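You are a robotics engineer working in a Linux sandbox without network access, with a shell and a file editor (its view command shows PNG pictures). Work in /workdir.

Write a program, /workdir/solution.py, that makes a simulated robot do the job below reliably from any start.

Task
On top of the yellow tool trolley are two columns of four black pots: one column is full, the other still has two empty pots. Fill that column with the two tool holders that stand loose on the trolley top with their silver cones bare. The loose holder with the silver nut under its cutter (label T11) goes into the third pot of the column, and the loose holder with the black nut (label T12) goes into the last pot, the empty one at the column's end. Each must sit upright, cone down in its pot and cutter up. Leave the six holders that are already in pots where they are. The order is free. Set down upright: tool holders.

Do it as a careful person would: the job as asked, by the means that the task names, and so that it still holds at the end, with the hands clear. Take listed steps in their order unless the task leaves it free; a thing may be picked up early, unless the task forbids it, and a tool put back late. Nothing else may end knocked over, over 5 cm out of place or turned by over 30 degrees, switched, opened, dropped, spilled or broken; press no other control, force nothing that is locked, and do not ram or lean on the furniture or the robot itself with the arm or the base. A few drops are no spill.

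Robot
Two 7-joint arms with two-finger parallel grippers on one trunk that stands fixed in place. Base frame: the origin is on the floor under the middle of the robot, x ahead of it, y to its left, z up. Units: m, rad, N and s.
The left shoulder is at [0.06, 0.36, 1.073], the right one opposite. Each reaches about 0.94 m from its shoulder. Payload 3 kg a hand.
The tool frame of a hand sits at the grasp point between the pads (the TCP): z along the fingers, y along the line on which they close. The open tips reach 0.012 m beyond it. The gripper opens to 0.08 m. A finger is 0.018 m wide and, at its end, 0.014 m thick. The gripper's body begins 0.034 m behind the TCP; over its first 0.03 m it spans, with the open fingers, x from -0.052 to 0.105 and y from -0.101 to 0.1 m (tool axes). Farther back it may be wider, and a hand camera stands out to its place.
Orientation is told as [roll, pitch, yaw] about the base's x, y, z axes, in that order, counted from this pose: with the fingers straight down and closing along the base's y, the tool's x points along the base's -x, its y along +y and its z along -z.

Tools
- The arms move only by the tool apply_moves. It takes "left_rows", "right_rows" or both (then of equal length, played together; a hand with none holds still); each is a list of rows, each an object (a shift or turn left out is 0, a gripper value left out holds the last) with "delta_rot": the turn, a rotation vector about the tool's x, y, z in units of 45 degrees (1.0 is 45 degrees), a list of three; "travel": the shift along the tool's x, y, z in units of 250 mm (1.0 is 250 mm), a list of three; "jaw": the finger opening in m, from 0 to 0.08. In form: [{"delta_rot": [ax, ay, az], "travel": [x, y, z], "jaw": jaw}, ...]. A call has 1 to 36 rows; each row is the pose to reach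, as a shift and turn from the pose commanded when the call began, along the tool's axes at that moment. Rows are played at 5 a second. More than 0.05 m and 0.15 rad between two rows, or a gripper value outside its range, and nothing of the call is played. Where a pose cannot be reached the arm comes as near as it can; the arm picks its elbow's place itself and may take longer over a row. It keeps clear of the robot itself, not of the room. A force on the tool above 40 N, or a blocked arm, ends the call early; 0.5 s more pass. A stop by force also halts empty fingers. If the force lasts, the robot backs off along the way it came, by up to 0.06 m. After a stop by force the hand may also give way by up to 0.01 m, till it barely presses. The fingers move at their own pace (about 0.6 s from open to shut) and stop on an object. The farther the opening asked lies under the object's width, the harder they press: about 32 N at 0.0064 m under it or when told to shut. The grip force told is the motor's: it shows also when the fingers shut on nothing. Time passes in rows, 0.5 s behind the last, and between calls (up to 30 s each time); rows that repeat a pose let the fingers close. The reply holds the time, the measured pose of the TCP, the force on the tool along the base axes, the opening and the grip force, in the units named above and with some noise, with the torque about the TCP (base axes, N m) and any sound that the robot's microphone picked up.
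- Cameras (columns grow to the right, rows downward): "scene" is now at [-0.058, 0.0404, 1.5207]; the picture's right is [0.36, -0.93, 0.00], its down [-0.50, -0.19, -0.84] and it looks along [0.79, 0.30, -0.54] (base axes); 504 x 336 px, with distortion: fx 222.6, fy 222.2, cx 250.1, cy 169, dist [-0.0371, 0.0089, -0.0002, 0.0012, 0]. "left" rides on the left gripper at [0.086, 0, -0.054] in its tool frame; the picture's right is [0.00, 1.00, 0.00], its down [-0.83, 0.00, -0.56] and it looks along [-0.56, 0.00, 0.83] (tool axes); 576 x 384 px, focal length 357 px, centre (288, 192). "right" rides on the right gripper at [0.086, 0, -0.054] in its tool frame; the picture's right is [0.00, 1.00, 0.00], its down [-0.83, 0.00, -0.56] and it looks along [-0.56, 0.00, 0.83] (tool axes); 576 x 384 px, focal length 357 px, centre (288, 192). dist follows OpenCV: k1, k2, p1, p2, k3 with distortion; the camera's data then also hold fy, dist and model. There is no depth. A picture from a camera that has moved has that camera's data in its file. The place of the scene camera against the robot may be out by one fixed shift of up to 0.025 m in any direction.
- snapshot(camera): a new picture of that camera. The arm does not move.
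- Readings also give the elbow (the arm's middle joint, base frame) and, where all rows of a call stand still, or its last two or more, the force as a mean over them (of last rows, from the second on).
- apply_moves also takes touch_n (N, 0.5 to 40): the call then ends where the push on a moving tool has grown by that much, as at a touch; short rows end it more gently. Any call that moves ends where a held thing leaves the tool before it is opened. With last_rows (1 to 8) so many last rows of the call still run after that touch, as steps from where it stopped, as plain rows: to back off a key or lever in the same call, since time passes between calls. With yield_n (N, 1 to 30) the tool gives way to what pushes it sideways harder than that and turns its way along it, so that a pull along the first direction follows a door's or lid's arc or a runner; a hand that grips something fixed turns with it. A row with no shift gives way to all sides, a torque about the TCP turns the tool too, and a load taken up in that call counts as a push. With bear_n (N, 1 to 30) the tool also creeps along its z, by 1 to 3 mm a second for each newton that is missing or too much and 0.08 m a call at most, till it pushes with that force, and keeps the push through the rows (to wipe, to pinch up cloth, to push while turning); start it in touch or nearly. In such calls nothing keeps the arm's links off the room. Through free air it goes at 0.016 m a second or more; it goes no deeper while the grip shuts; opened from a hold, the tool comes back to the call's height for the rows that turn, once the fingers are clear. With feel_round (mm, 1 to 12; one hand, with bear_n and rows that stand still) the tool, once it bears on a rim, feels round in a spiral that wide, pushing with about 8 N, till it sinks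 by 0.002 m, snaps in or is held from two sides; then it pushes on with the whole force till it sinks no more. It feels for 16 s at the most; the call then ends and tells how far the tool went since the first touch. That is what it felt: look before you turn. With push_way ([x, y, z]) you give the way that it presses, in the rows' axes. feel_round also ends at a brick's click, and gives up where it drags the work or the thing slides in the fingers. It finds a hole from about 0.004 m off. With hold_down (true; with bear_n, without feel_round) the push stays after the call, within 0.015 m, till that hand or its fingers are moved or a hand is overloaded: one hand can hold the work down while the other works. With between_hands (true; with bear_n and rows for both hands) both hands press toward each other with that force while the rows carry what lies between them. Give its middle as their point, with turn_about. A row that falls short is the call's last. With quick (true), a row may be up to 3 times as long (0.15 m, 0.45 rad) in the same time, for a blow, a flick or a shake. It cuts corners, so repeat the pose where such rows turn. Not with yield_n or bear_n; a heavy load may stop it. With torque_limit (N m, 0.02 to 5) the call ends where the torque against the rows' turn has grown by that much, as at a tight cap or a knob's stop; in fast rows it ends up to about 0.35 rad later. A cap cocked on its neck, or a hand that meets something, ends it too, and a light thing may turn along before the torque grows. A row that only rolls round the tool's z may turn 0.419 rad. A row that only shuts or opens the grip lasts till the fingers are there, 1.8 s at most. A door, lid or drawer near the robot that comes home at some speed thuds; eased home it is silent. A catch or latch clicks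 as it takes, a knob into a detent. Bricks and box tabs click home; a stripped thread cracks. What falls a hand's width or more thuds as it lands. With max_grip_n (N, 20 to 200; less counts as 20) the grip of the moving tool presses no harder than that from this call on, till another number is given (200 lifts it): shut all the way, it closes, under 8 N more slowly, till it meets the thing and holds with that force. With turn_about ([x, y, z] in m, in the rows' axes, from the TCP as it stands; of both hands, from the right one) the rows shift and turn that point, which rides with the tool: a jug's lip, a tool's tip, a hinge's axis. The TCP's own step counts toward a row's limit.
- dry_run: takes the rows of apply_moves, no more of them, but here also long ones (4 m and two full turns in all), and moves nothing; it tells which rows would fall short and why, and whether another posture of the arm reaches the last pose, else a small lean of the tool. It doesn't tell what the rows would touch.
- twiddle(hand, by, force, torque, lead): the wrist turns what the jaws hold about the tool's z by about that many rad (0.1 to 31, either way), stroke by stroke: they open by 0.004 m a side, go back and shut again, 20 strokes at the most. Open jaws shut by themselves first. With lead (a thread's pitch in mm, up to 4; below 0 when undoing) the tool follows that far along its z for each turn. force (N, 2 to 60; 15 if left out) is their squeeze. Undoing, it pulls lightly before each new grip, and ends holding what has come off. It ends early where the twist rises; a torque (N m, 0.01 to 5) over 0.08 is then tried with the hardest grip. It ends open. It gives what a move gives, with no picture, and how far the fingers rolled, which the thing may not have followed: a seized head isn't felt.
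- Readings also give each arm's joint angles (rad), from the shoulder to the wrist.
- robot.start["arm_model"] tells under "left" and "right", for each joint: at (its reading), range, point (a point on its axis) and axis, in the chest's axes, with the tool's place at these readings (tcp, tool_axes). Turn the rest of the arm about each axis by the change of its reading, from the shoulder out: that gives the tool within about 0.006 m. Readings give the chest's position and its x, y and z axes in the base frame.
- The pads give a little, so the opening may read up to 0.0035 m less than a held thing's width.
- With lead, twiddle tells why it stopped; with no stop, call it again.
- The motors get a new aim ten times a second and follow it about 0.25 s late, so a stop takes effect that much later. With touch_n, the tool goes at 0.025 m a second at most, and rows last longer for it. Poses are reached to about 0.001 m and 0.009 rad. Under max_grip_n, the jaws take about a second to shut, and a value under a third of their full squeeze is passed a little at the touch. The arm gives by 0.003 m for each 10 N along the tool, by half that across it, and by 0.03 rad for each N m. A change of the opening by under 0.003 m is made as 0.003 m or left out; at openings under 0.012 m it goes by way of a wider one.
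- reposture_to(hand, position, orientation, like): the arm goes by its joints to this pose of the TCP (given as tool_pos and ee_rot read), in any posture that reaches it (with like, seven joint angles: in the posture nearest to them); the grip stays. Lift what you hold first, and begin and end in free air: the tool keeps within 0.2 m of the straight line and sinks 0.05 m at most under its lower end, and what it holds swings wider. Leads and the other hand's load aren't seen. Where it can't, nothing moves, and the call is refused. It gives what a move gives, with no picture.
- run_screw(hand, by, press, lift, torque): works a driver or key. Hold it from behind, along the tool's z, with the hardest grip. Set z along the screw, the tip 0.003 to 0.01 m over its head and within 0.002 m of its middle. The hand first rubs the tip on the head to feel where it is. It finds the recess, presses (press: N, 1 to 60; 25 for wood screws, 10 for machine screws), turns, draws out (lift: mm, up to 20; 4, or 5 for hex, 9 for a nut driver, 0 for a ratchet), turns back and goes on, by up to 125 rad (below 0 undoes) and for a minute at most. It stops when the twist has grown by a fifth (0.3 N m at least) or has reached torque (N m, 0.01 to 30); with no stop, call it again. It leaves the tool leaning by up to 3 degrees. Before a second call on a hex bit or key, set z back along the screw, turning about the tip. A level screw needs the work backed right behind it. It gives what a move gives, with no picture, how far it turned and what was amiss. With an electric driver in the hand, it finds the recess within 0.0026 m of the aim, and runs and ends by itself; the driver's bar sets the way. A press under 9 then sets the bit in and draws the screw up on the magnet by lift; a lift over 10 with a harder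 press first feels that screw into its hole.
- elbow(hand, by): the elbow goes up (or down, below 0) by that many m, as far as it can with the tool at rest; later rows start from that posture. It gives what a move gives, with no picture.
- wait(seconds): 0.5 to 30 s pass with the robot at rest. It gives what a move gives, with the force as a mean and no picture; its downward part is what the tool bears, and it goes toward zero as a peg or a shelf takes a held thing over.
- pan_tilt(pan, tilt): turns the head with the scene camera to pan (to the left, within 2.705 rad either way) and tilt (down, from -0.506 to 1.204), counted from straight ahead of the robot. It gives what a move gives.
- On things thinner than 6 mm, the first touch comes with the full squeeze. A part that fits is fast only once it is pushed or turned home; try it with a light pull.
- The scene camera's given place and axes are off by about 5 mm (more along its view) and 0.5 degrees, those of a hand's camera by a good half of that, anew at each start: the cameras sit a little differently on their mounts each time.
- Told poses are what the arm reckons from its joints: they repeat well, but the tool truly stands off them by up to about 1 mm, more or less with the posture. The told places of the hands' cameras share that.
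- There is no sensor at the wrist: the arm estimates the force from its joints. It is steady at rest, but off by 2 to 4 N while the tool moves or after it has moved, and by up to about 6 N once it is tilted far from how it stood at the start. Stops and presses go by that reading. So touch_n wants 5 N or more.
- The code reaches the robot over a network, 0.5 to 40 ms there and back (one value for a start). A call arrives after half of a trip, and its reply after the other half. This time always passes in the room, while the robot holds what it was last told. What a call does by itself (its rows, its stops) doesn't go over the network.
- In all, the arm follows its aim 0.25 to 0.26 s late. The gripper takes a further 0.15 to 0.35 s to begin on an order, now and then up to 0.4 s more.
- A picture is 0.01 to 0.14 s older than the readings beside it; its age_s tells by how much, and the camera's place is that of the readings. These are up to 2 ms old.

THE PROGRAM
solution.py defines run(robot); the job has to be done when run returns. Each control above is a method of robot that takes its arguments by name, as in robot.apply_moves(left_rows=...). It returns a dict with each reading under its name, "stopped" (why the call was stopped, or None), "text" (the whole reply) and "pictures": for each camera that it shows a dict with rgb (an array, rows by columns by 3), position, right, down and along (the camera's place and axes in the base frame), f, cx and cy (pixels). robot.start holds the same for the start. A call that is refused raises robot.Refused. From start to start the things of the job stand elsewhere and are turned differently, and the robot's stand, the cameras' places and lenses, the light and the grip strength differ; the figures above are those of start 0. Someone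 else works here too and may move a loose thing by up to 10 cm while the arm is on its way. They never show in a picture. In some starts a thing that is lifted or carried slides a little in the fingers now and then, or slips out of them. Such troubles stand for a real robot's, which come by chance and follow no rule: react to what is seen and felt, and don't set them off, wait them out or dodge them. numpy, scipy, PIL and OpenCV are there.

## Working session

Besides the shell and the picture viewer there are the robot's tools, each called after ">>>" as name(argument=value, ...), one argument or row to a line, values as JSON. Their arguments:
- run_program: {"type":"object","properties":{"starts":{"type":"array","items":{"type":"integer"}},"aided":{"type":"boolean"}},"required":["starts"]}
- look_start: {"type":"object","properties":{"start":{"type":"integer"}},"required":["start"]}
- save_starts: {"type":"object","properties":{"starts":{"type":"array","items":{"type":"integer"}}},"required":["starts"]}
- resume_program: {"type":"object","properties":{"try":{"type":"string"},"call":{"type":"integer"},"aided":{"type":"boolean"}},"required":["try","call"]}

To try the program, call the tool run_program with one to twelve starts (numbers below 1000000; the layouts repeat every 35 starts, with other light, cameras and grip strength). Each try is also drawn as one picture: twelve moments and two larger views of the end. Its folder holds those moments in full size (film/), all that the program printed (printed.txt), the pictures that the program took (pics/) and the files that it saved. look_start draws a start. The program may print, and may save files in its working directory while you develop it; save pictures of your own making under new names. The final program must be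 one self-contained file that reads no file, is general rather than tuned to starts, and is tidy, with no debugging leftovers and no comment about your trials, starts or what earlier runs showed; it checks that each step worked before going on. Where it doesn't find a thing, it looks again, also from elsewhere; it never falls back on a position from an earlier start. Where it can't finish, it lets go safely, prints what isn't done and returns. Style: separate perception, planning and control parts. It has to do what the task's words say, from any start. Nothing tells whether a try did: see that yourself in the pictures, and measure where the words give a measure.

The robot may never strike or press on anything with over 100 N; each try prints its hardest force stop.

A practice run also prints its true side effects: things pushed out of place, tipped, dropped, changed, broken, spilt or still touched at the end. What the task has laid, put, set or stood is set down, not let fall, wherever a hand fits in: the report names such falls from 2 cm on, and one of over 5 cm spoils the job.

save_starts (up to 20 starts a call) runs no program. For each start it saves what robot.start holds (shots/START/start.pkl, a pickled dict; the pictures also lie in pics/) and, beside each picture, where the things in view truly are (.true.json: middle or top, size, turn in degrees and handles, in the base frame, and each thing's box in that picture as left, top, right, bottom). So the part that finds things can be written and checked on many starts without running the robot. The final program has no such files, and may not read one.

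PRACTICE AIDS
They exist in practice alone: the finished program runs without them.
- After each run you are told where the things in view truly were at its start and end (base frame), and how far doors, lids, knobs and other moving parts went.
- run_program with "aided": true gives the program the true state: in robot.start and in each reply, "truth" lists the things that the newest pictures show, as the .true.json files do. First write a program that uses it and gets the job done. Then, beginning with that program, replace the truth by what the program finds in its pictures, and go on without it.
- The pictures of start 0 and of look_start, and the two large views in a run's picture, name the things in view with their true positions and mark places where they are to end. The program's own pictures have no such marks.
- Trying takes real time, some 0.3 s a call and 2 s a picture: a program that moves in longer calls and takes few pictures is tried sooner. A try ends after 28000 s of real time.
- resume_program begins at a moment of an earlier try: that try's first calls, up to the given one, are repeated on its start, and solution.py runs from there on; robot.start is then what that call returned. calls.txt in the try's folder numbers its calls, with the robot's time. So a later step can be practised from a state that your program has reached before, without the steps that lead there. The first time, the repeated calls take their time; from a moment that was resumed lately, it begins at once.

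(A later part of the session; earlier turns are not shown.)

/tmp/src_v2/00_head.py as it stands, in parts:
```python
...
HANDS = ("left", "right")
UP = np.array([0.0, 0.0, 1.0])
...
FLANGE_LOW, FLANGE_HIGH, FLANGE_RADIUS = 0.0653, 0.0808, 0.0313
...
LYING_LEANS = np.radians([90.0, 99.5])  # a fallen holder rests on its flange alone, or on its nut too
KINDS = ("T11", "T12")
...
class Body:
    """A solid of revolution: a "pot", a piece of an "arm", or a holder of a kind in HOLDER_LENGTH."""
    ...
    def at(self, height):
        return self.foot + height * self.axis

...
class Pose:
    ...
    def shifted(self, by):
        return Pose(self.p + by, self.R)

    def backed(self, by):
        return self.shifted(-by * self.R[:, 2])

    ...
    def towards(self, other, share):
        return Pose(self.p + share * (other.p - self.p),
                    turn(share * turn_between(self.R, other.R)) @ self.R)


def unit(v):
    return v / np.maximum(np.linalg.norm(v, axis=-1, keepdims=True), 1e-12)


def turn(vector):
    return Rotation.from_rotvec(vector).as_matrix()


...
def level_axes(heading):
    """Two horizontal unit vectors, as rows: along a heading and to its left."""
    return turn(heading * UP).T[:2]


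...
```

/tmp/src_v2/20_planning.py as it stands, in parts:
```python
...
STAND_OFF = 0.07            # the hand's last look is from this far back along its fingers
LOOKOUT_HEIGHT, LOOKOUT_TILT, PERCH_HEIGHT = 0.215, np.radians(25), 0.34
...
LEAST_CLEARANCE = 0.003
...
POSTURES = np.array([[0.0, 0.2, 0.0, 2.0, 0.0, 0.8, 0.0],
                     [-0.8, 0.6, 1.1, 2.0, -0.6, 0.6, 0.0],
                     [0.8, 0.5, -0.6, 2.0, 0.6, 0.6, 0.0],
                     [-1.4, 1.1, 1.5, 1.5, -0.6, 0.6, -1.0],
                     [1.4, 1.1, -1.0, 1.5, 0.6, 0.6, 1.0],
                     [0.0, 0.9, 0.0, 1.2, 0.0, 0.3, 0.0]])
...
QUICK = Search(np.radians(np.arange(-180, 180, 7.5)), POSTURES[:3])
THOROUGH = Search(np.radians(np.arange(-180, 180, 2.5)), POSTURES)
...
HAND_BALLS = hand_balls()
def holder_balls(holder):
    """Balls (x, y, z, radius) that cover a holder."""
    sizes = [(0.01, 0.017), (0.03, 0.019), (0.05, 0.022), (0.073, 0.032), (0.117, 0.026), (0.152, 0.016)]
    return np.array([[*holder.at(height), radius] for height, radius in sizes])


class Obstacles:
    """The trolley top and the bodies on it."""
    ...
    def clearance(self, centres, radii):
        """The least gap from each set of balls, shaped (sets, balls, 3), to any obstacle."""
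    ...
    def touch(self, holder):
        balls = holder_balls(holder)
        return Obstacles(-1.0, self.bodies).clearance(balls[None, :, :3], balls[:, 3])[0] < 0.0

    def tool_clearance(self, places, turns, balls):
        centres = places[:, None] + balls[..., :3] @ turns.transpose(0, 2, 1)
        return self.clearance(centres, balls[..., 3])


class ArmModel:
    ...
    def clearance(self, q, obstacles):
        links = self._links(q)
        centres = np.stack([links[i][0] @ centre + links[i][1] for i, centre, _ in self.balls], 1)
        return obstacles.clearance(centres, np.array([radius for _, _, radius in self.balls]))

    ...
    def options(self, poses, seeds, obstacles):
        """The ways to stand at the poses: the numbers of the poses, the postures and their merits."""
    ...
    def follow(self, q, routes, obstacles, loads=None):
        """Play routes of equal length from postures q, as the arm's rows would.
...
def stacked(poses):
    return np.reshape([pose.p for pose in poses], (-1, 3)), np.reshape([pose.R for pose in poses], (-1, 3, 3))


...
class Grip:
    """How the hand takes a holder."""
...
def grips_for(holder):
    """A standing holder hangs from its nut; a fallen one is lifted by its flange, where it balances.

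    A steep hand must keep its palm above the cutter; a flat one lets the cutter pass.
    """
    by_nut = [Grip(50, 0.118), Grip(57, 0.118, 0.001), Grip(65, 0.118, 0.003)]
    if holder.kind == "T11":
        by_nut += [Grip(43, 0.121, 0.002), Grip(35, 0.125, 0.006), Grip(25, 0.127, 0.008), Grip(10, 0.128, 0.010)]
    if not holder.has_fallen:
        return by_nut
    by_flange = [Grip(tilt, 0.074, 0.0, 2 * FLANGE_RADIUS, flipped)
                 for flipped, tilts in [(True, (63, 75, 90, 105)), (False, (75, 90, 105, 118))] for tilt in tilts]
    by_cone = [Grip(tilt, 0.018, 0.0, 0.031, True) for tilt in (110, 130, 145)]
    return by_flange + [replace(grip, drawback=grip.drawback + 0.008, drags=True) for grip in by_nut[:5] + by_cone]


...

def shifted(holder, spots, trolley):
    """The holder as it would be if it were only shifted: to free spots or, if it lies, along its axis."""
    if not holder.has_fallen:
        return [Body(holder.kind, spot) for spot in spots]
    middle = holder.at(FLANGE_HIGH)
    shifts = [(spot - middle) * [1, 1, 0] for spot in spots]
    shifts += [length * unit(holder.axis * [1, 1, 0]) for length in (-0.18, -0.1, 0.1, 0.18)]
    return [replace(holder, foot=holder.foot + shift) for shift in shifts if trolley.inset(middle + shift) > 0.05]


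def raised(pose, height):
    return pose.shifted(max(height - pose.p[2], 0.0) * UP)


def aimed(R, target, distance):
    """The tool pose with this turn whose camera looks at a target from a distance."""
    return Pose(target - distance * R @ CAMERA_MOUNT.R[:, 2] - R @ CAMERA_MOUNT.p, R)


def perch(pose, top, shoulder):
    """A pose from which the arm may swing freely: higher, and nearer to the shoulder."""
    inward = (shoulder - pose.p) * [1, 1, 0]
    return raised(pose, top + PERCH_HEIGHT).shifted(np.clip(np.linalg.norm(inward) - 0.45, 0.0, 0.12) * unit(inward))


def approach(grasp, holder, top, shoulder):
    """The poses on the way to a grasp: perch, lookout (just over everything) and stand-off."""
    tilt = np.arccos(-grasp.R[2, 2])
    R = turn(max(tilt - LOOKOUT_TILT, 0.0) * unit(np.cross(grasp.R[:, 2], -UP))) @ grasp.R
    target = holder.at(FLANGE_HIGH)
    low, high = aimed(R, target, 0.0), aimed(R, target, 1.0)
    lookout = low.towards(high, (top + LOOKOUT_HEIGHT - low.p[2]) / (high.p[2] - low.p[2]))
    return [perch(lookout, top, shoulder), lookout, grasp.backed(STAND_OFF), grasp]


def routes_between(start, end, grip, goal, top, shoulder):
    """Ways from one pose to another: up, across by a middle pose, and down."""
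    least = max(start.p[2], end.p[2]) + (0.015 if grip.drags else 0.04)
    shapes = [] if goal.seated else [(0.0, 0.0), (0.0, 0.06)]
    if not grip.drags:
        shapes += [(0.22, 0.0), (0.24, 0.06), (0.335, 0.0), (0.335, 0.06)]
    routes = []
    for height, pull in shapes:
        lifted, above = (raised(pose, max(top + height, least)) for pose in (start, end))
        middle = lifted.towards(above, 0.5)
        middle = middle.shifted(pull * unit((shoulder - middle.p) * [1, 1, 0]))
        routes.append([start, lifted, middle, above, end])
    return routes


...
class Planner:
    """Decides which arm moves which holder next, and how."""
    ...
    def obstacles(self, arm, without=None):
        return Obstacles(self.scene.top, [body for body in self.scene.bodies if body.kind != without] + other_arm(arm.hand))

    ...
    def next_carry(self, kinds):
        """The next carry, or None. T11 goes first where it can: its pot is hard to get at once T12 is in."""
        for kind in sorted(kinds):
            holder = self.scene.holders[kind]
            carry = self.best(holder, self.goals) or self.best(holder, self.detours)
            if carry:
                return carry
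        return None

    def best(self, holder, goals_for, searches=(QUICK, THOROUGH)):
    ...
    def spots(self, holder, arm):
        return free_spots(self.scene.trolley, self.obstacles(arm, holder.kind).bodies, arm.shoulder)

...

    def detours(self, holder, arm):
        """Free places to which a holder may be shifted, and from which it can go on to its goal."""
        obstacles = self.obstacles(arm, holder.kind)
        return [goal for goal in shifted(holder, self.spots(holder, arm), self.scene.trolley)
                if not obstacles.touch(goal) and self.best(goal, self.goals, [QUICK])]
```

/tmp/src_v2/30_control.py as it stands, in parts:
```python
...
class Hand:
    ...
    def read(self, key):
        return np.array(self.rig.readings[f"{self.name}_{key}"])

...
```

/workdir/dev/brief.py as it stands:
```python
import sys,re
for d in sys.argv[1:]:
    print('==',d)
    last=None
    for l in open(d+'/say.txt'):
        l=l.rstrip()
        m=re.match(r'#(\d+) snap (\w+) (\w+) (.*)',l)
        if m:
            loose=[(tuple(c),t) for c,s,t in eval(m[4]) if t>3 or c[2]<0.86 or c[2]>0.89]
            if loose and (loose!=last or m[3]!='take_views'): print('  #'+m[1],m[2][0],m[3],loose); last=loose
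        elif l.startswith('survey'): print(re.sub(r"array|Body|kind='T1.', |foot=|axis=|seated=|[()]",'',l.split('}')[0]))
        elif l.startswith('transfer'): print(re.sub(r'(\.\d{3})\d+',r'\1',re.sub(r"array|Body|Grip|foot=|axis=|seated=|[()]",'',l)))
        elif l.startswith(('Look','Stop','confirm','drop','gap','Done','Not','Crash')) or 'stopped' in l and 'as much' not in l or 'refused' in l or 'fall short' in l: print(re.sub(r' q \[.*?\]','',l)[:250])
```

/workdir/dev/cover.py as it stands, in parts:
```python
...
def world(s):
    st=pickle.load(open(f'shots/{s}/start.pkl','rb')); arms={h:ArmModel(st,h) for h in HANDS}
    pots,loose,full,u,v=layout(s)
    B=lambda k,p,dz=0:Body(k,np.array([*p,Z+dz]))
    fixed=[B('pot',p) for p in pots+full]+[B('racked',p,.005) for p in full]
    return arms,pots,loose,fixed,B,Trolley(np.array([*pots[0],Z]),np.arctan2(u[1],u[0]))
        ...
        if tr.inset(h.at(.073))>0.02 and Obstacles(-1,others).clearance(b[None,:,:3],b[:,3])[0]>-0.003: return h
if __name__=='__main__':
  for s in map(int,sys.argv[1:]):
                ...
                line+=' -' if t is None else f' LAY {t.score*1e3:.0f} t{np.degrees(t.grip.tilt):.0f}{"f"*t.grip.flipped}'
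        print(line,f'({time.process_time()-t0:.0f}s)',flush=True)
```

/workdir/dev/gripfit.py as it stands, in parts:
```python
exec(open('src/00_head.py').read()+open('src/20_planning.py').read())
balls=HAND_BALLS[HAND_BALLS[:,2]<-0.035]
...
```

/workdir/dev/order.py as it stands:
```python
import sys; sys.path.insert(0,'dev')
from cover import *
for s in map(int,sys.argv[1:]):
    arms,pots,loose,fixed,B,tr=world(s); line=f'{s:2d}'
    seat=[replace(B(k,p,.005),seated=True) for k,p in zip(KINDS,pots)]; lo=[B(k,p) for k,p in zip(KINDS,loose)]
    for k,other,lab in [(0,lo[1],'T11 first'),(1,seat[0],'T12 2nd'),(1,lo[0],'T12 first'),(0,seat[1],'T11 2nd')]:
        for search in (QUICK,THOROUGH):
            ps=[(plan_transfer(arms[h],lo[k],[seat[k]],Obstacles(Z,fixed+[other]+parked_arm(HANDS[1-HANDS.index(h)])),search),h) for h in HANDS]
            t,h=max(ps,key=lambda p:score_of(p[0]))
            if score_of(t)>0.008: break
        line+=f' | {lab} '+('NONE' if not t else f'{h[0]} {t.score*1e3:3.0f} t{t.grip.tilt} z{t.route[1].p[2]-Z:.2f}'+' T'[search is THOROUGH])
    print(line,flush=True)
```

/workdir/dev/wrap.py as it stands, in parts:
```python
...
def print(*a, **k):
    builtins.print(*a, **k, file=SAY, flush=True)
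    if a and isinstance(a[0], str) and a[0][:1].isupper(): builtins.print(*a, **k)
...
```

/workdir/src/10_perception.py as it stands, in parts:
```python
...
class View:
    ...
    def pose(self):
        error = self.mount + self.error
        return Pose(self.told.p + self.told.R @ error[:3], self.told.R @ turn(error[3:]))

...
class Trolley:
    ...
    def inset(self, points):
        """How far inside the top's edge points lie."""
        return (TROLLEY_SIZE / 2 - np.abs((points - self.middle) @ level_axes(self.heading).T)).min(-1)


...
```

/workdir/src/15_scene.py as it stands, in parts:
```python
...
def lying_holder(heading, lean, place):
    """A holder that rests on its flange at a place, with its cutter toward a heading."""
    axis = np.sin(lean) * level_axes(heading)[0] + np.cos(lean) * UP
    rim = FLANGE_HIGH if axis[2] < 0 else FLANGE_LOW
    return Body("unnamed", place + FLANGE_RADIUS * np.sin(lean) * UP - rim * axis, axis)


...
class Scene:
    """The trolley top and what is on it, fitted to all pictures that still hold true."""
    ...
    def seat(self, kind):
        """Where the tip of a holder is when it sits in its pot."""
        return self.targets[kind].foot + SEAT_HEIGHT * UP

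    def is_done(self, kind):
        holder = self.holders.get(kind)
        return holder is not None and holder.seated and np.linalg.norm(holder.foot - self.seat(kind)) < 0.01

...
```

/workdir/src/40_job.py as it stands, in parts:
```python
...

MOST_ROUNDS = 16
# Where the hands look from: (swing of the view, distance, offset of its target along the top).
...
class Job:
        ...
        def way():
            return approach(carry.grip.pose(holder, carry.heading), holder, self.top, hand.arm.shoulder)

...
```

```bash
cd /workdir && cat > dev/mc.py <<'EOF'
# offline: ideal execution of the planner from random fallen holders.  dev/mc.py SEED starts...
import sys; sys.path.insert(0,'dev')
from cover import *
def fake(s):
    arms,pots,loose,fixed,B,tr=world(s)
    sc=Scene.__new__(Scene); sc.trolley=tr; sc.pots=[b for b in fixed if b.kind=='pot']; sc.racked=[replace(b,seated=True) for b in fixed if b.kind=='racked']
    sc.targets=dict(zip(KINDS,sc.pots)); sc.views=[]; sc.holders={k:B(k,p) for k,p in zip(KINDS,loose)}
    return sc,Planner(sc,[arms[h] for h in HANDS]),loose
def fall(sc,kind,rng):
    others=[b for b in sc.bodies if b.kind!=kind]; p=sc.holders[kind].foot
    while True:
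        psi=rng.uniform(-np.pi,np.pi); a,l=level_axes(psi)
        h=replace(lying_holder(psi,LYING_LEANS[int(kind=='T12' and rng.random()<.5)],p+a*rng.uniform(0.02,0.09)+l*rng.normal(0,0.05)),kind=kind)
        b=holder_balls(h)
        if sc.trolley.inset(h.at(.073))>0.0 and Obstacles(-1,others).clearance(b[None,:,:3],b[:,3])[0]>-0.003: return h
def play(sc,pl,limit=8):
    steps=[]
    for _ in range(limit):
        todo=[k for k in KINDS if not sc.is_done(k)]
        if not todo: return True,steps
        c=pl.next_carry(todo)
        if not c: return False,steps
        g=c.grip; steps.append(f"{c.goal.kind[1:]}{c.arm.hand[0]}:{'seat' if c.goal.seated else 'drag' if g.drags else 'shift' if c.goal.has_fallen else 'stand'}{g.tilt}{'f'*g.flipped}({c.score*1e3:.0f},{c.route[1].p[2]-c.route[0].p[2]:.2f})")
        sc.holders[c.goal.kind]=replace(c.goal)
    return False,steps
def describe(sc,pl,h):
    c=h.at(.073); others=[b for b in sc.bodies if b.kind!=h.kind]
    return f"{c[:2].round(2)} psi {np.degrees(np.arctan2(h.axis[1],h.axis[0])):4.0f} gap {1000*Obstacles(-1,others).clearance(c[None,None],.031)[0]:3.0f} inset {1000*sc.trolley.inset(c):3.0f} d "+' '.join(f'{np.linalg.norm((c-a.shoulder)[:2]):.2f}' for a in pl.arms)
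def case(s,seed,kind='T11'):
    sc,pl,loose=fake(s); rng=np.random.default_rng([seed,s])
    if kind=='T12': sc.holders['T11']=Body('T11',sc.seat('T11'),seated=True)
    sc.holders[kind]=fall(sc,kind,rng); return sc,pl
if __name__=='__main__':
    seed=int(sys.argv[1]); kind=sys.argv[2]
    for s in map(int,sys.argv[3:]):
        sc,pl=case(s,seed,kind); t0=time.process_time(); d=describe(sc,pl,sc.holders[kind]); ok,steps=play(sc,pl)
        print(f'{s:2d}',d,'OK  ' if ok else 'FAIL',' '.join(steps),f'{time.process_time()-t0:.0f}s',flush=True)
EOF
sed -i 's/parked_arm(HANDS\[1-HANDS.index(h)\])/other_arm(h)/' dev/order.py
export OMP_NUM_THREADS=1; timeout 560 python3 dev/mc.py 0 T11 $(seq 0 2 24) > /tmp/a.txt 2>&1 & timeout 560 python3 dev/mc.py 0 T11 $(seq 1 2 23) > /tmp/b.txt 2>&1; wait; sort -n /tmp/a.txt /tmp/b.txt
```

```text
 0 [0.98 0.26] psi   38 gap  82 inset 107 d 0.93 1.11 FAIL 12r:seat50(19,0.10) 35s
 1 [ 0.71 -0.45] psi  164 gap 1779 inset  69 d 1.04 0.65 OK   11r:stand90f(11,0.08) 11r:seat50(18,0.10) 12l:seat50(18,0.10) 5s
 2 [0.75 0.26] psi -128 gap  28 inset 170 d 0.70 0.93 OK   11l:stand90f(-3,0.20) 11r:seat50(15,0.12) 12r:seat50(19,0.10) 8s
 3 [0.78 0.21] psi  -66 gap  74 inset 109 d 0.73 0.92 OK   11l:stand90f(-4,0.18) 11l:seat50(14,0.10) 12r:seat50(18,0.10) 10s
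 4 [1.01 0.1 ] psi  -19 gap 1779 inset   8 d 0.99 1.06 FAIL 12r:seat50(19,0.10) 31s
 5 [0.87 0.17] psi  -42 gap  73 inset 116 d 0.84 0.97 OK   11l:shift105f(1,0.18) 11r:stand75f(11,0.08) 11l:seat50(16,0.10) 12r:seat50(18,0.10) 21s
 6 [0.8  0.32] psi   17 gap  30 inset 155 d 0.74 1.00 FAIL 12r:seat50(19,0.10) 29s
 7 [ 0.68 -0.43] psi -166 gap 1779 inset  92 d 1.00 0.62 OK   11r:stand75f(16,0.08) 11r:seat50(18,0.10) 12l:seat50(18,0.10) 5s
 8 [ 0.83 -0.18] psi -152 gap 1779 inset  38 d 0.94 0.79 OK   11r:stand75f(14,0.08) 11l:seat35(8,0.21) 12r:seat50(19,0.10) 14s
 9 [0.93 0.09] psi  -37 gap 1779 inset  79 d 0.91 0.98 FAIL 12r:seat50(19,0.10) 30s
10 [0.87 0.26] psi   -1 gap 1779 inset  93 d 0.81 1.02 OK   11l:shift105f(9,0.04) 11l:stand90f(4,0.18) 11l:seat43(11,0.21) 12r:seat50(18,0.10) 24s
11 [0.74 0.26] psi -130 gap   8 inset 176 d 0.69 0.92 FAIL 12r:seat50(19,0.10) 47s
12 [0.96 0.08] psi  -27 gap 1779 inset   3 d 0.94 1.00 FAIL 12r:seat50(18,0.10) 32s
13 [0.84 0.02] psi   28 gap 1779 inset  79 d 0.86 0.87 OK   11r:shift118(15,0.04) 11l:stand90f(9,0.08) 11l:seat50(17,0.10) 12l:seat50(18,0.10) 14s
14 [0.93 0.18] psi   20 gap 1779 inset  68 d 0.89 1.02 OK   11l:shift118(-5,0.18) 11l:stand90f(9,0.08) 11l:seat43(14,0.12) 12r:seat50(19,0.10) 17s
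15 [0.9  0.18] psi   44 gap 1779 inset   8 d 0.86 1.00 OK   11l:shift118(7,0.04) 11l:stand90f(1,0.08) 11l:seat50(14,0.10) 12r:seat50(18,0.10) 26s
16 [0.99 0.13] psi  -58 gap  84 inset 100 d 0.96 1.05 FAIL 12r:seat50(19,0.10) 29s
17 [0.87 0.06] psi -121 gap 1779 inset  48 d 0.86 0.91 OK   11l:shift90f(-7,0.18) 11r:stand90f(11,0.08) 11l:seat50(16,0.10) 12r:seat50(18,0.10) 24s
18 [0.91 0.27] psi  144 gap 1779 inset  95 d 0.86 1.06 OK   11l:stand75f(1,0.08) 11l:seat50(17,0.10) 12r:seat50(19,0.10) 8s
19 [0.87 0.29] psi  -76 gap  71 inset 118 d 0.81 1.04 OK   11l:stand75f(-5,0.08) 11l:seat50(16,0.10) 12r:seat50(18,0.10) 8s
20 [0.67 0.07] psi  100 gap 1779 inset  41 d 0.67 0.74 OK   11l:stand75f(14,0.08) 11l:seat50(17,0.10) 12l:seat50(18,0.10) 6s
21 [0.89 0.19] psi  -33 gap 1779 inset  21 d 0.85 1.00 OK   11l:shift105f(1,0.04) 11r:stand90f(-4,0.18) 11r:seat50(17,0.10) 12r:seat50(18,0.10) 25s
22 [ 0.95 -0.15] psi  -41 gap 1779 inset  68 d 1.03 0.92 FAIL 12r:seat50(18,0.10) 31s
23 [0.84 0.23] psi    4 gap  87 inset 106 d 0.80 0.98 OK   11l:shift90(13,0.04) 11l:stand90f(4,0.18) 11l:seat50(13,0.10) 12r:seat50(18,0.10) 22s
24 [0.87 0.28] psi  -37 gap 1779 inset  87 d 0.82 1.03 OK   11l:shift90(8,0.04) 11l:stand90f(1,0.08) 11l:seat50(17,0.10) 12r:seat50(19,0.10) 28s
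```

```bash
cd /workdir && cat > dev/mc2.py <<'EOF'
import sys; sys.path.insert(0,'dev')
from mc import *
seed=int(sys.argv[1])
for s in map(int,sys.argv[2:]):
    sc,pl=case(s,seed); h=sc.holders['T11']; print(s,describe(sc,pl,h))
    for arm in pl.arms:
        ob=pl.obstacles(arm,'T11'); seeds=np.vstack([POSTURES+r*np.eye(7)[6] for r in (0.8,-1.0,-2.8)])
        out=[]
        for grip in grips_for(h):
            gs=[grip.pose(h,a) for a in THOROUGH.headings]
            room=ob.tool_clearance(*stacked(gs),HAND_BALLS)
            picks,q,m=arm.options(gs,seeds,ob); n2=0
            if len(picks):
                _,room2,_=arm.follow(q,[approach(gs[k],h,ob.top,arm.shoulder)[::-1] for k in picks],ob); n2=(room2>LEAST_CLEARANCE).sum()
            if (room>LEAST_CLEARANCE).any(): out.append(f"{grip.tilt}{'f'*grip.flipped}@{grip.height*1e3:.0f}:{(room>LEAST_CLEARANCE).sum()}/{len(picks)}/{n2}")
        sh=shifted(h,pl.spots(h,arm),sc.trolley)
        print('  ',arm.hand,' '.join(out),'| goals',[(g.at(.073)[:2].round(2).tolist(),'touch' if ob.touch(g) else 'on' if pl.best(g,pl.goals,[QUICK]) else '-') for g in sh])
EOF
export OMP_NUM_THREADS=1; python3 dev/mc2.py 0 0 4 9 12 > /tmp/a.txt 2>&1 & python3 dev/mc2.py 0 16 22 6 11 > /tmp/b.txt 2>&1; wait; cat /tmp/a.txt /tmp/b.txt
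```

```text
0 [0.98 0.26] psi   38 gap  82 inset 107 d 0.93 1.11
   left 63f@74:13/0/0 75f@74:15/0/0 90f@74:19/0/0 105f@74:14/0/0 75@74:15/0/0 90@74:19/0/0 105@74:14/0/0 118@74:10/0/0 50@118:12/0/0 57@118:12/0/0 65@118:12/0/0 43@121:13/0/0 35@125:14/0/0 110f@18:6/0/0 130f@18:6/0/0 145f@18:6/0/0 | goals [([0.6, 0.05], 'on'), ([0.83, 0.11], 'on'), ([0.51, 0.16], 'on'), ([0.84, 0.14], '-'), ([0.9, 0.19], '-'), ([1.06, 0.32], '-')]
   right 63f@74:13/0/0 75f@74:15/0/0 90f@74:19/0/0 105f@74:14/0/0 75@74:15/0/0 90@74:19/0/0 105@74:14/0/0 118@74:10/0/0 50@118:12/0/0 57@118:12/0/0 65@118:12/0/0 43@121:13/0/0 35@125:14/0/0 110f@18:6/0/0 130f@18:6/0/0 145f@18:6/0/0 | goals [([0.54, 0.13], 'on'), ([0.83, 0.11], 'on'), ([0.63, 0.02], 'on'), ([0.84, 0.14], '-'), ([0.9, 0.19], '-'), ([1.06, 0.32], '-')]
4 [1.01 0.1 ] psi  -19 gap 1779 inset   8 d 0.99 1.06
   left 63f@74:17/0/0 75f@74:18/0/0 90f@74:19/0/0 105f@74:18/0/0 75@74:18/0/0 90@74:19/0/0 105@74:18/0/0 118@74:17/0/0 50@118:13/0/0 57@118:12/0/0 65@118:13/0/0 43@121:13/0/0 35@125:14/0/0 110f@18:13/0/0 130f@18:13/0/0 145f@18:14/0/0 | goals [([0.56, 0.08], 'on'), ([0.85, 0.08], '-'), ([0.7, -0.09], 'on'), ([0.84, 0.16], 'touch'), ([0.92, 0.13], '-')]
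   right 63f@74:17/0/0 75f@74:18/0/0 90f@74:19/0/0 105f@74:18/0/0 75@74:18/0/0 90@74:19/0/0 105@74:18/0/0 118@74:17/0/0 50@118:13/0/0 57@118:12/0/0 65@118:13/0/0 43@121:13/0/0 35@125:14/0/0 110f@18:13/0/0 130f@18:13/0/0 145f@18:14/0/0 | goals [([0.55, 0.09], 'on'), ([0.7, -0.09], 'on'), ([0.85, 0.08], '-'), ([0.84, 0.16], 'touch'), ([0.92, 0.13], '-')]
9 [0.93 0.09] psi  -37 gap 1779 inset  79 d 0.91 0.98
   left 63f@74:17/0/0 75f@74:18/0/0 90f@74:19/0/0 105f@74:18/0/0 75@74:18/0/0 90@74:19/0/0 105@74:18/0/0 118@74:17/0/0 50@118:13/0/0 57@118:12/0/0 65@118:13/0/0 43@121:13/0/0 35@125:14/0/0 110f@18:13/66/0 | goals [([0.52, 0.11], 'on'), ([0.72, -0.07], 'on'), ([0.82, 0.03], 'on'), ([0.79, 0.2], 'touch'), ([0.85, 0.15], 'touch')]
   right 63f@74:17/0/0 75f@74:18/0/0 90f@74:19/0/0 105f@74:18/0/0 75@74:18/0/0 90@74:19/0/0 105@74:18/0/0 118@74:17/0/0 50@118:13/0/0 57@118:12/0/0 65@118:13/0/0 43@121:13/0/0 35@125:14/0/0 110f@18:13/0/0 | goals [([0.51, 0.11], 'on'), ([0.72, -0.07], 'on'), ([0.82, 0.03], 'on'), ([0.79, 0.2], 'touch'), ([0.85, 0.15], 'touch')]
12 [0.96 0.08] psi  -27 gap 1779 inset   3 d 0.94 1.00
   left 63f@74:17/0/0 75f@74:17/0/0 90f@74:19/0/0 105f@74:17/0/0 75@74:17/0/0 90@74:19/0/0 105@74:17/0/0 118@74:17/0/0 50@118:13/0/0 57@118:13/0/0 65@118:13/0/0 43@121:13/0/0 35@125:13/0/0 110f@18:13/0/0 130f@18:13/12/0 145f@18:13/42/0 | goals [([0.54, 0.1], 'on'), ([0.81, 0.1], '-'), ([0.92, 0.19], '-'), ([0.8, 0.17], 'touch'), ([0.87, 0.13], '-')]
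   right 63f@74:17/0/0 75f@74:17/0/0 90f@74:19/0/0 105f@74:17/0/0 75@74:17/0/0 90@74:19/0/0 105@74:17/0/0 118@74:17/0/0 50@118:13/0/0 57@118:13/0/0 65@118:13/0/0 43@121:13/0/0 35@125:13/0/0 110f@18:13/0/0 130f@18:13/0/0 145f@18:13/0/0 | goals [([0.53, 0.12], 'on'), ([0.81, 0.1], '-'), ([0.68, -0.08], 'on'), ([0.8, 0.17], 'touch'), ([0.87, 0.13], '-')]
16 [0.99 0.13] psi  -58 gap  84 inset 100 d 0.96 1.05
   left 63f@74:17/0/0 75f@74:18/0/0 90f@74:19/0/0 105f@74:18/0/0 75@74:18/0/0 90@74:19/0/0 50@118:13/0/0 57@118:13/0/0 65@118:13/0/0 43@121:13/0/0 35@125:13/0/0 | goals [([0.58, 0.07], 'on'), ([0.86, 0.01], '-'), ([0.74, -0.11], 'on'), ([0.9, 0.28], 'touch'), ([0.94, 0.21], 'touch')]
   right 63f@74:17/0/0 75f@74:18/0/0 90f@74:19/0/0 105f@74:18/0/0 75@74:18/0/0 90@74:19/0/0 50@118:13/0/0 57@118:13/0/0 65@118:13/0/0 43@121:13/0/0 35@125:13/0/0 | goals [([0.58, 0.07], 'on'), ([0.74, -0.11], 'on'), ([0.86, 0.01], '-'), ([0.9, 0.28], 'touch'), ([0.94, 0.21], 'touch')]
22 [ 0.95 -0.15] psi  -41 gap 1779 inset  68 d 1.03 0.92
   left 63f@74:17/0/0 75f@74:18/0/0 90f@74:20/0/0 105f@74:18/0/0 75@74:18/0/0 90@74:20/0/0 105@74:18/0/0 118@74:16/0/0 50@118:12/0/0 57@118:12/0/0 65@118:12/0/0 43@121:13/0/0 35@125:14/0/0 110f@18:13/0/0 130f@18:12/0/0 145f@18:6/0/0 | goals [([0.63, 0.11], 'on'), ([0.76, -0.11], 'on'), ([0.9, -0.11], '-'), ([0.82, -0.03], 'touch'), ([0.88, -0.09], '-')]
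   right 63f@74:17/0/0 75f@74:18/0/0 90f@74:20/0/0 105f@74:18/0/0 75@74:18/0/0 90@74:20/0/0 105@74:18/0/0 118@74:16/0/0 50@118:12/0/0 57@118:12/0/0 65@118:12/0/0 43@121:13/0/0 35@125:14/0/0 110f@18:13/0/0 130f@18:12/0/0 145f@18:6/0/0 | goals [([0.63, 0.11], 'on'), ([0.76, -0.11], 'on'), ([0.9, -0.11], '-'), ([0.82, -0.03], 'touch'), ([0.88, -0.09], '-')]
6 [0.8  0.32] psi   17 gap  30 inset 155 d 0.74 1.00
   left 63f@74:5/0/0 75f@74:4/0/0 75@74:4/0/0 50@118:9/0/0 57@118:9/0/0 65@118:9/0/0 43@121:10/0/0 35@125:14/0/0 | goals [([0.6, 0.03], 'on'), ([0.75, 0.2], 'on'), ([0.86, 0.3], '-'), ([0.63, 0.27], 'touch'), ([0.7, 0.29], 'touch'), ([0.9, 0.34], '-'), ([0.97, 0.37], '-')]
   right 63f@74:5/0/0 75f@74:4/0/0 75@74:4/0/0 50@118:9/0/0 57@118:9/0/0 65@118:9/0/0 43@121:10/0/0 35@125:14/0/0 | goals [([0.44, 0.2], 'on'), ([0.59, 0.03], 'on'), ([0.74, 0.18], 'on'), ([0.63, 0.27], 'touch'), ([0.7, 0.29], 'touch'), ([0.9, 0.34], '-'), ([0.97, 0.37], '-')]
11 [0.74 0.26] psi -130 gap   8 inset 176 d 0.69 0.92
   left  | goals [([0.58, 0.1], 'on'), ([0.79, 0.2], 'on'), ([0.9, 0.31], 'on'), ([0.86, 0.39], '-'), ([0.81, 0.33], '-'), ([0.68, 0.18], '-'), ([0.63, 0.12], 'on')]
   right  | goals [([0.58, 0.1], 'on'), ([0.48, 0.2], 'on'), ([0.79, 0.2], 'on'), ([0.86, 0.39], '-'), ([0.81, 0.33], '-'), ([0.68, 0.18], '-'), ([0.63, 0.12], 'on')]
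```

```bash
cd /workdir && cat > dev/mc3.py <<'EOF'
import sys; sys.path.insert(0,'dev')
from mc import *
np.set_printoptions(precision=3,suppress=True,linewidth=200)
for s,tilt in [(9,110),(12,145)]:
    sc,pl=case(s,0); h=sc.holders['T11']; arm=pl.arms[0]
    ob=pl.obstacles(arm,'T11'); seeds=np.vstack([POSTURES+r*np.eye(7)[6] for r in (0.8,-1.0,-2.8)])
    grip=[g for g in grips_for(h) if g.tilt==tilt][0]
    gs=[grip.pose(h,a) for a in THOROUGH.headings]; picks,q,m=arm.options(gs,seeds,ob)
    for i in range(0,len(picks),12):
        w=approach(gs[picks[i]],h,ob.top,arm.shoulder)[::-1]; qq=q[i:i+1]; print(s,m[i].round(4),qq[0],[p.p for p in w])
        for a,b in zip(w,w[1:]):
            qq,room,st=arm.follow(qq,[[a,b]],ob); print('    ',room,st,qq[0])
EOF
export OMP_NUM_THREADS=1; python3 dev/mc3.py
```

```text
9 0.0059 [ 0.047  1.439  0.606  0.592 -0.52   0.886 -3.45 ] [array([0.887, 0.128, 0.81 ]), array([0.869, 0.143, 0.876]), array([0.943, 0.09 , 0.994]), array([0.828, 0.125, 1.119])]
     [0.012] [0.268] [-0.118  1.154  0.64   1.022 -0.547  0.803 -3.358]
     [-1.] [1.] [ 0.275  1.451  0.433  0.5   -0.28   1.39  -3.549]
     [-1.] [1.] [ 0.009  0.713  0.433  1.059 -0.17   1.09  -3.426]
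9 0.0045 [-0.041  1.488  0.883  0.634 -0.9    0.909 -3.346] [array([0.887, 0.128, 0.81 ]), array([0.867, 0.14 , 0.876]), array([0.938, 0.083, 0.994]), array([0.823, 0.119, 1.119])]
     [0.012] [0.] [-0.235  1.255  0.912  1.028 -0.928  0.876 -3.218]
     [-1.] [1.] [ 0.308  1.466  0.747  0.5   -0.635  1.366 -3.559]
     [-1.] [1.] [-0.208  0.803  0.849  1.09  -0.561  1.12  -3.265]
9 0.0064 [ 0.136  1.322  0.294  0.742 -0.275  0.755 -3.465] [array([0.887, 0.128, 0.81 ]), array([0.865, 0.138, 0.876]), array([0.933, 0.077, 0.994]), array([0.819, 0.114, 1.119])]
     [0.011] [0.425] [ 0.063  1.037  0.312  1.109 -0.281  0.684 -3.427]
     [-1.] [1.] [ 0.3    1.426  0.193  0.5   -0.137  1.321 -3.505]
     [-1.] [1.] [ 0.169  0.63   0.205  1.158 -0.089  1.01  -3.447]
9 0.0079 [-0.015  1.396  0.686  0.742 -0.811  0.81  -3.297] [array([0.887, 0.128, 0.81 ]), array([0.863, 0.136, 0.876]), array([0.928, 0.07 , 0.994]), array([0.815, 0.108, 1.119])]
     [0.011] [0.] [-0.156  1.147  0.714  1.099 -0.83   0.774 -3.193]
     [-1.] [1.] [ 0.321  1.444  0.544  0.5   -0.529  1.308 -3.508]
     [-1.] [1.] [-0.103  0.691  0.653  1.183 -0.478  1.032 -3.27 ]
9 0.0056 [ 0.24   1.268  0.073  0.824 -0.125  0.67  -3.479] [array([0.887, 0.128, 0.81 ]), array([0.862, 0.134, 0.875]), array([0.924, 0.063, 0.994]), array([0.81 , 0.102, 1.119])]
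     [0.011] [0.51] [ 0.226  0.987  0.076  1.172 -0.13   0.604 -3.462]
     [-1.] [1.] [ 0.338  1.405  0.025  0.5   -0.066  1.262 -3.47 ]
     [-1.] [1.] [ 0.321  0.581  0.025  1.236 -0.069  0.945 -3.441]
9 0.0046 [ 0.059  1.306  0.46   0.839 -0.754  0.702 -3.225] [array([0.887, 0.128, 0.81 ]), array([0.858, 0.129, 0.874]), array([0.915, 0.049, 0.994]), array([0.802, 0.09 , 1.119])]
     [0.01] [0.] [-0.024  1.043  0.478  1.178 -0.776  0.663 -3.132]
     [-1.] [1.] [ 0.341  1.388  0.393  0.5   -0.53   1.215 -3.423]
     [-1.] [1.] [ 0.008  0.606  0.517  1.279 -0.524  0.959 -3.212]
12 0.0017 [0.255 1.346 0.137 0.802 1.261 0.241 1.881] [array([0.909, 0.11 , 0.81 ]), array([0.863, 0.145, 0.849]), array([0.967, 0.106, 0.994]), array([0.851, 0.139, 1.119])]
     [-0.] [0.] [0.062 1.041 0.353 1.242 1.536 0.154 1.438]
     [-1.] [1.] [ 0.198  1.498 -0.612  0.5    0.916  1.273  2.047]
     [-1.] [1.] [ 0.758  0.962 -1.068  0.972  1.1    1.239  2.047]
12 0.0062 [0.28  1.352 0.114 0.798 1.237 0.188 1.86 ] [array([0.909, 0.11 , 0.81 ]), array([0.862, 0.142, 0.85 ]), array([0.963, 0.1  , 0.994]), array([0.847, 0.133, 1.119])]
     [0.007] [0.] [0.068 1.051 0.383 1.226 1.556 0.074 1.337]
     [-1.] [1.] [ 0.216  1.49  -0.669  0.5    0.933  1.264  2.047]
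     [-1.] [1.] [ 0.815  0.978 -1.139  1.011  1.133  1.233  2.047]
12 0.0103 [0.308 1.362 0.082 0.79  1.216 0.138 1.844] [array([0.909, 0.11 , 0.81 ]), array([0.86 , 0.139, 0.85 ]), array([0.959, 0.093, 0.994]), array([0.844, 0.127, 1.119])]
     [0.011] [0.] [ 0.068  1.071  0.425  1.195  1.598 -0.011  1.202]
     [-1.] [1.] [ 0.236  1.483 -0.721  0.5    0.944  1.255  2.047]
     [-1.] [1.] [ 0.866  0.995 -1.199  1.044  1.159  1.227  2.047]
12 0.0049 [0.341 1.377 0.036 0.778 1.203 0.094 1.836] [array([0.909, 0.11 , 0.81 ]), array([0.859, 0.136, 0.85 ]), array([0.955, 0.086, 0.994]), array([0.84 , 0.121, 1.119])]
     [0.014] [0.] [ 0.065  1.104  0.479  1.132  1.703 -0.099  0.988]
     [-1.] [1.] [ 0.256  1.477 -0.779  0.5    0.961  1.248  2.047]
     [-1.] [1.] [ 0.91   1.018 -1.259  1.068  1.185  1.226  2.047]
```

```bash
cd /workdir && python3 - <<'EOF'
p='src/20_planning.py'; s=open(p).read()
a=s.index('def approach'); b=s.index('def routes_between')
s=s[:a]+'''def approach(grasp, holder, top, shoulder):
    """The poses on the way to a grasp: perch, lookout (just over everything) and stand-off."""
    stand_off = grasp.backed(STAND_OFF)
    lookout = raised(stand_off, top + LOOKOUT_HEIGHT)
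    if grasp.R[2, 0] < -0.1:                                # the camera would look past the holder
        tilt = np.arccos(-grasp.R[2, 2])
        R = turn(max(tilt - LOOKOUT_TILT, 0.0) * unit(np.cross(grasp.R[:, 2], -UP))) @ grasp.R
        low, high = (aimed(R, holder.at(FLANGE_HIGH), distance) for distance in (0.0, 1.0))
        lookout = low.towards(high, (top + LOOKOUT_HEIGHT - low.p[2]) / (high.p[2] - low.p[2]))
    return [perch(lookout, top, shoulder), lookout, stand_off, grasp]


'''+s[b:]
s=s.replace('''    by_cone = [Grip(tilt, 0.018, 0.0, 0.031, True) for tilt in (110, 130, 145)]
''','''    by_cone = [Grip(tilt, 0.018, 0.0, 0.031, flipped) for tilt, flipped in [(110, True), (120, False), (130, True), (145, True)]]
''')
s=s.replace('''            carry = self.best(holder, self.goals) or self.best(holder, self.detours)
            if carry:
                return carry
''','''            for goals_for in (self.goals, self.detours, self.nearer_places):
                if carry := self.best(holder, goals_for):
                    return carry
''')
a=s.index('    def detours(self')
s=s[:a]+'''    def free_places(self, holder, arm):
        obstacles = self.obstacles(arm, holder.kind)
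        return [goal for goal in shifted(holder, self.spots(holder, arm), self.scene.trolley) if not obstacles.touch(goal)]

    def detours(self, holder, arm):
        """Places to which a holder may be shifted, and from which it can go on to its goal."""
        return [goal for goal in self.free_places(holder, arm) if self.best(goal, self.goals, [QUICK])]

    def nearer_places(self, holder, arm):
        """Places to which a fallen holder may be shifted to bring it nearer to the robot."""
        return [goal for goal in self.free_places(holder, arm)
                if holder.has_fallen and np.linalg.norm(goal.foot[:2]) < np.linalg.norm(holder.foot[:2]) - 0.04]
'''
s=s.replace('''for length in (-0.18, -0.1, 0.1, 0.18)]''','''for length in (-0.18, -0.12, -0.06, 0.1, 0.18)]''')
open(p,'w').write(s)
EOF
cat > dev/t2.py <<'EOF'
import sys; sys.path.insert(0,'dev')
from mc import *
sc,pl,loose=fake(17); sc.holders['T11']=Body('T11',np.array([0.8409,-0.0465,0.8101]),unit(np.array([0.5228,0.8524,0.0])))
print(describe(sc,pl,sc.holders['T11']),play(sc,pl))
EOF
export OMP_NUM_THREADS=1; (python3 dev/t2.py;  timeout 500 python3 dev/mc.py 0 T11 0 4 9 12 2 3 5) > /tmp/a.txt 2>&1 & timeout 560 python3 dev/mc.py 0 T11 16 22 6 11 14 17 21 > /tmp/b.txt 2>&1; wait; sort -n /tmp/a.txt /tmp/b.txt
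```

```text
 0 [0.98 0.26] psi   38 gap  82 inset 107 d 0.93 1.11 FAIL 12r:seat50(19,0.10) 42s
[0.88 0.02] psi   58 gap 1779 inset   9 d 0.89 0.90 (True, ['12r:seat50(18,0.10)', '11r:drag120(3,0.02)', '11l:stand90f(10,0.08)', '11l:seat25(7,0.21)'])
 2 [0.75 0.26] psi -128 gap  28 inset 170 d 0.70 0.93 OK   11l:stand90f(-3,0.20) 11r:seat50(15,0.12) 12r:seat50(19,0.10) 8s
 3 [0.78 0.21] psi  -66 gap  74 inset 109 d 0.73 0.92 OK   11l:stand75f(-5,0.08) 11l:seat43(15,0.12) 12r:seat50(18,0.10) 9s
 4 [1.01 0.1 ] psi  -19 gap 1779 inset   8 d 0.99 1.06 FAIL 12r:seat50(19,0.10) 39s
 5 [0.87 0.17] psi  -42 gap  73 inset 116 d 0.84 0.97 OK   11l:shift105f(9,0.04) 11l:stand90f(3,0.18) 11l:seat50(17,0.10) 12r:seat50(18,0.10) 21s
 6 [0.8  0.32] psi   17 gap  30 inset 155 d 0.74 1.00 FAIL 12r:seat50(19,0.10) 32s
 9 [0.93 0.09] psi  -37 gap 1779 inset  79 d 0.91 0.98 FAIL 12r:seat50(19,0.10) 37s
11 [0.74 0.26] psi -130 gap   8 inset 176 d 0.69 0.92 FAIL 12r:seat50(19,0.10) 47s
12 [0.96 0.08] psi  -27 gap 1779 inset   3 d 0.94 1.00 OK   11l:drag130f(-7,0.02) 11l:shift118(4,0.18) 11r:stand90f(10,0.08) 11l:seat43(12,0.12) 12r:seat50(18,0.10) 41s
14 [0.93 0.18] psi   20 gap 1779 inset  68 d 0.89 1.02 OK   11l:shift118(-5,0.18) 11l:stand90f(9,0.08) 11l:seat43(14,0.12) 12r:seat50(19,0.10) 24s
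16 [0.99 0.13] psi  -58 gap  84 inset 100 d 0.96 1.05 FAIL 12r:seat50(19,0.10) 35s
17 [0.87 0.06] psi -121 gap 1779 inset  48 d 0.86 0.91 OK   11l:shift90f(-7,0.18) 11r:stand90f(11,0.08) 11l:seat50(16,0.10) 12r:seat50(18,0.10) 27s
21 [0.89 0.19] psi  -33 gap 1779 inset  21 d 0.85 1.00 OK   11l:shift105f(9,0.04) 11r:stand90f(-0,0.18) 11r:seat50(17,0.10) 12r:seat50(18,0.10) 25s
22 [ 0.95 -0.15] psi  -41 gap 1779 inset  68 d 1.03 0.92 FAIL 12r:seat50(18,0.10) 39s
```

```bash
cd /workdir && python3 - <<'EOF'
p='src/20_planning.py'; s=open(p).read()
old=s[s.index('def shifted(holder'):s.index('def raised(')]
new='''def shifted(holder, spots, trolley):
    """The holder as it would be if it were only shifted: to free spots or, if it lies, a short way."""
    if not holder.has_fallen:
        return [Body(holder.kind, spot) for spot in spots]
    middle, along = holder.at(FLANGE_HIGH), unit(holder.axis * [1, 1, 0])
    shifts = [(spot - middle) * [1, 1, 0] for spot in spots] + [length * along for length in (-0.18, -0.06, 0.18)]
    shifts += [0.11 * turn(angle * UP) @ along for angle in np.radians(np.arange(0, 360, 45))]
    return [replace(holder, foot=holder.foot + shift) for shift in shifts if trolley.inset(middle + shift) > 0.05]


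'''
s=s.replace(old,new); open(p,'w').write(s)
p='src/40_job.py'; s=open(p).read()
s=s.replace('MOST_ROUNDS = 16','MOST_ROUNDS = 24'); open(p,'w').write(s)
EOF
dev/build.sh dev; sed -n 50,56p runs/011_start17/calls.txt | cut -c1-200; export OMP_NUM_THREADS=1; python3 dev/t2.py & python3 dev/mc.py 0 T11 9; wait
```

```text
1595 solution.py
50 85.6 s apply_moves
51 87.5 s apply_moves
52 89.3 s apply_moves
53 89.3 s snapshot
54 91.2 s apply_moves
55 92.7 s apply_moves
56 94.5 s apply_moves
 9 [0.93 0.09] psi  -37 gap 1779 inset  79 d 0.91 0.98 FAIL 12r:seat50(19,0.10) 44s
[0.88 0.02] psi   58 gap 1779 inset   9 d 0.89 0.90 (True, ['12r:seat50(18,0.10)', '11r:drag120(3,0.02)', '11l:stand90f(10,0.08)', '11l:seat25(7,0.21)'])
```

>>> resume_program(
  try="011_start17",
  call=57,
)

```text
start 17: the program ran to its end; ended at 597 s after 236 calls; force stops 0; side effects: none; picture: runs/012_start17/film.png
truly, at the start (base frame, m): tool holder middle [0.904, 0.132, 0.858], turned -109.0 degrees; tool trolley pot top [0.756, 0.233, 0.784], turned -135.0 degrees; tool holder middle [0.701, -0.037, 0.863], turned -179.0 degrees; tool trolley pot top [0.678, 0.155, 0.784], turned -135.0 degrees; tool holder middle [0.579, 0.254, 0.877], turned -135.0 degrees; tool holder middle [0.657, 0.332, 0.872], turned -135.0 degrees; tool holder middle [0.735, 0.409, 0.868], turned -135.0 degrees
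truly, at the end (base frame, m): tool holder middle [0.756, 0.232, 0.863], turned 113.0 degrees; tool trolley pot top [0.756, 0.233, 0.784], turned -135.0 degrees; tool holder middle [0.68, 0.155, 0.868], turned -168.0 degrees; tool trolley pot top [0.678, 0.155, 0.784], turned -135.0 degrees
Looking again, since a holder isn't where it was.
Looking again, since the holder slipped.
Looking again, since the holder slipped.
Looking again, since the holder slipped.
Looking again, since the holder slipped.
Done: T11 and T12 sit in their pots.
```

```bash
cd /workdir && python3 dev/brief.py runs/012_start17 | cut -c1-220
```

```text
== runs/012_start17
survey 4 {'T12': [ 0.7011, -0.0366,  0.7789], [0., 0., 1.], False, 'T11': [0.8826, 0.1126, 0.8109], [ 0.6924,  0.7215, -0.006 ], False
transfer left -0.006 tilt=130, height=0.018, drawback=0.008, width=0.031, flipped=True, drags=True 0.567 kind='T11', [0.841 , 0.069, 0.810], [ 0.692,  0.721, -0.006 ], False
confirm True [('T12', 0.0, 0.0), ('T11', 0.96, 70.0)]
confirm True [('T12', 0.0, 0.0), ('T11', 0.93, 114.0)]
gap 0.007951456584695316
gap 0.005751456584695225
gap -0.0005485434153047475
survey 4 {'T12': [ 0.7015, -0.0368,  0.7792], [0., 0., 1.], False, 'T11': [0.8407, 0.0685, 0.8117], [ 0.7085,  0.7054, -0.0206], False
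transfer left 0.000 tilt=105, height=0.074, drawback=0.0, width=0.062, flipped=False, drags=False 0.479 kind='T11', [0.798, 0.026, 0.811], [ 0.708,  0.705, -0.020], False
confirm True [('T12', 0.0, 0.0), ('T11', 0.88, 83.0)]
confirm True [('T12', 0.0, 0.0), ('T11', 0.02, 127.0)]
Looking again, since a holder isn't where it was.
survey 4 {'T12': [ 0.7019, -0.0368,  0.7798], [0., 0., 1.], False, 'T11': [0.7761, 0.0477, 0.8125], [ 0.9146,  0.4038, -0.0195], False
transfer left -0.005 tilt=90, height=0.074, drawback=0.0, width=0.062, flipped=True, drags=False 0.130 kind='T11', [0.608, 0.041, 0.779], [0., 0., 1.], False
confirm True [('T12', 0.97, 31.0), ('T11', 0.93, 67.0)]
confirm True [('T12', 0.0, 0.0), ('T11', 0.93, 100.0)]
gap 0.005584477417450939
gap 0.005584477417450939
gap 0.005584477417450939
survey 4 {'T12': [ 0.7016, -0.037 ,  0.7792], [0., 0., 1.], False, 'T11': [0.6106, 0.043 , 0.7792], [0., 0., 1.], False
transfer left 0.015 tilt=50, height=0.118, drawback=0.0, width=0.046, flipped=False, drags=False 0.785 kind='T11', [0.756, 0.232, 0.784], [0., 0., 1.], True
confirm True [('T12', 0.96, 49.0), ('T11', 0.97, 70.0)]
confirm True [('T12', 1.0, 21.0), ('T11', 0.91, 76.0)]
confirm True [('T12', 0.0, 0.0), ('T11', 0.95, 63.0)]
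#98 334.8 apply_moves left  [0.6107, 0.0421, 0.9672] [0.0, -0.874, 0.792] F [1.3, 0.2, -0.3] M [0.13, 0.06, -0.21] w 0.0212 0.0 stopped in row 5 (left hand): the held thing left the tool; the commanded pose is now the me
Looking again, since the holder slipped.
survey 4 {'T12': [ 0.7021, -0.0369,  0.7792], [0., 0., 1.], False, 'T11': [0.6115, 0.0443, 0.7792], [0., 0., 1.], False
transfer left 0.015 tilt=50, height=0.118, drawback=0.0, width=0.046, flipped=False, drags=False 0.785 kind='T11', [0.756, 0.232, 0.784], [0., 0., 1.], True
confirm True [('T12', 0.92, 51.0), ('T11', 0.97, 68.0)]
confirm True [('T12', 0.95, 21.0), ('T11', 0.89, 76.0)]
confirm True [('T12', 0.0, 0.0), ('T11', 0.95, 62.0)]
#123 382.5 apply_moves left  [0.6114, 0.0441, 0.9632] [0.0, -0.869, 0.788] F [1.1, 1.1, -1.0] M [0.25, 0.02, -0.21] w 0.032 0.1 stopped in row 4 (left hand): the held thing left the tool; the commanded pose is now the me
Looking again, since the holder slipped.
survey 4 {'T12': [ 0.7021, -0.0368,  0.7792], [0., 0., 1.], False, 'T11': [0.612 , 0.046 , 0.7792], [0., 0., 1.], False
transfer left 0.014 tilt=50, height=0.118, drawback=0.0, width=0.046, flipped=False, drags=False 0.785 kind='T11', [0.756, 0.232, 0.784], [0., 0., 1.], True
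confirm True [('T12', 0.96, 48.0), ('T11', 0.99, 70.0)]
confirm True [('T12', 1.0, 19.0), ('T11', 0.92, 75.0)]
confirm True [('T12', 0.0, 0.0), ('T11', 0.94, 66.0)]
#148 431.8 apply_moves left  [0.6114, 0.0457, 0.9993] [-0.005, -0.869, 0.796] F [2.2, 1.0, -0.8] M [0.09, 0.09, 0.0] w 0.0368 0.2 stopped in row 7 (left hand): the held thing left the tool; the commanded pose is now the 
Looking again, since the holder slipped.
survey 4 {'T12': [ 0.7022, -0.0368,  0.7791], [0., 0., 1.], False, 'T11': [0.6107, 0.0456, 0.7791], [0., 0., 1.], False
transfer left 0.015 tilt=50, height=0.118, drawback=0.0, width=0.046, flipped=False, drags=False 0.785 kind='T11', [0.756, 0.232, 0.784], [0., 0., 1.], True
confirm True [('T12', 0.96, 49.0), ('T11', 0.97, 69.0)]
confirm True [('T12', 0.95, 21.0), ('T11', 0.91, 76.0)]
confirm True [('T12', 0.0, 0.0), ('T11', 0.97, 64.0)]
#173 479.3 apply_moves left  [0.6108, 0.0452, 0.9676] [-0.003, -0.869, 0.782] F [0.8, 0.9, -0.4] M [0.34, 0.18, -0.27] w 0.01 0.1 stopped in row 5 (left hand): the held thing left the tool; the commanded pose is now the 
Looking again, since the holder slipped.
survey 4 {'T12': [ 0.7022, -0.0369,  0.779 ], [0., 0., 1.], False, 'T11': [0.6099, 0.0462, 0.779 ], [0., 0., 1.], False
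transfer left 0.015 tilt=50, height=0.118, drawback=0.0, width=0.046, flipped=False, drags=False 0.785 kind='T11', [0.756, 0.232, 0.784 ], [0., 0., 1.], True
confirm True [('T12', 0.96, 49.0), ('T11', 0.97, 68.0)]
confirm True [('T12', 1.0, 20.0), ('T11', 0.92, 75.0)]
confirm True [('T12', 0.0, 0.0), ('T11', 0.94, 67.0)]
gap -0.0001000692112967938
transfer right 0.018 tilt=50, height=0.118, drawback=0.0, width=0.046, flipped=False, drags=False 0.916 kind='T12', [0.678, 0.154, 0.783], [0., 0., 1.], True
confirm True [('T12', 1.0, 93.0), ('T11', 0.76, 33.0)]
confirm True [('T12', 1.0, 89.0), ('T11', 0.93, 27.0)]
confirm True [('T12', 1.0, 54.0), ('T11', 0.71, 7.0)]
gap -0.00019877896537079387
survey 4 {'T11': [0.7564, 0.2326, 0.7843], [0., 0., 1.], True, 'T12': [0.6787, 0.1548, 0.7843], [0., 0., 1.], True
Done: T11 and T12 sit in their pots.
```

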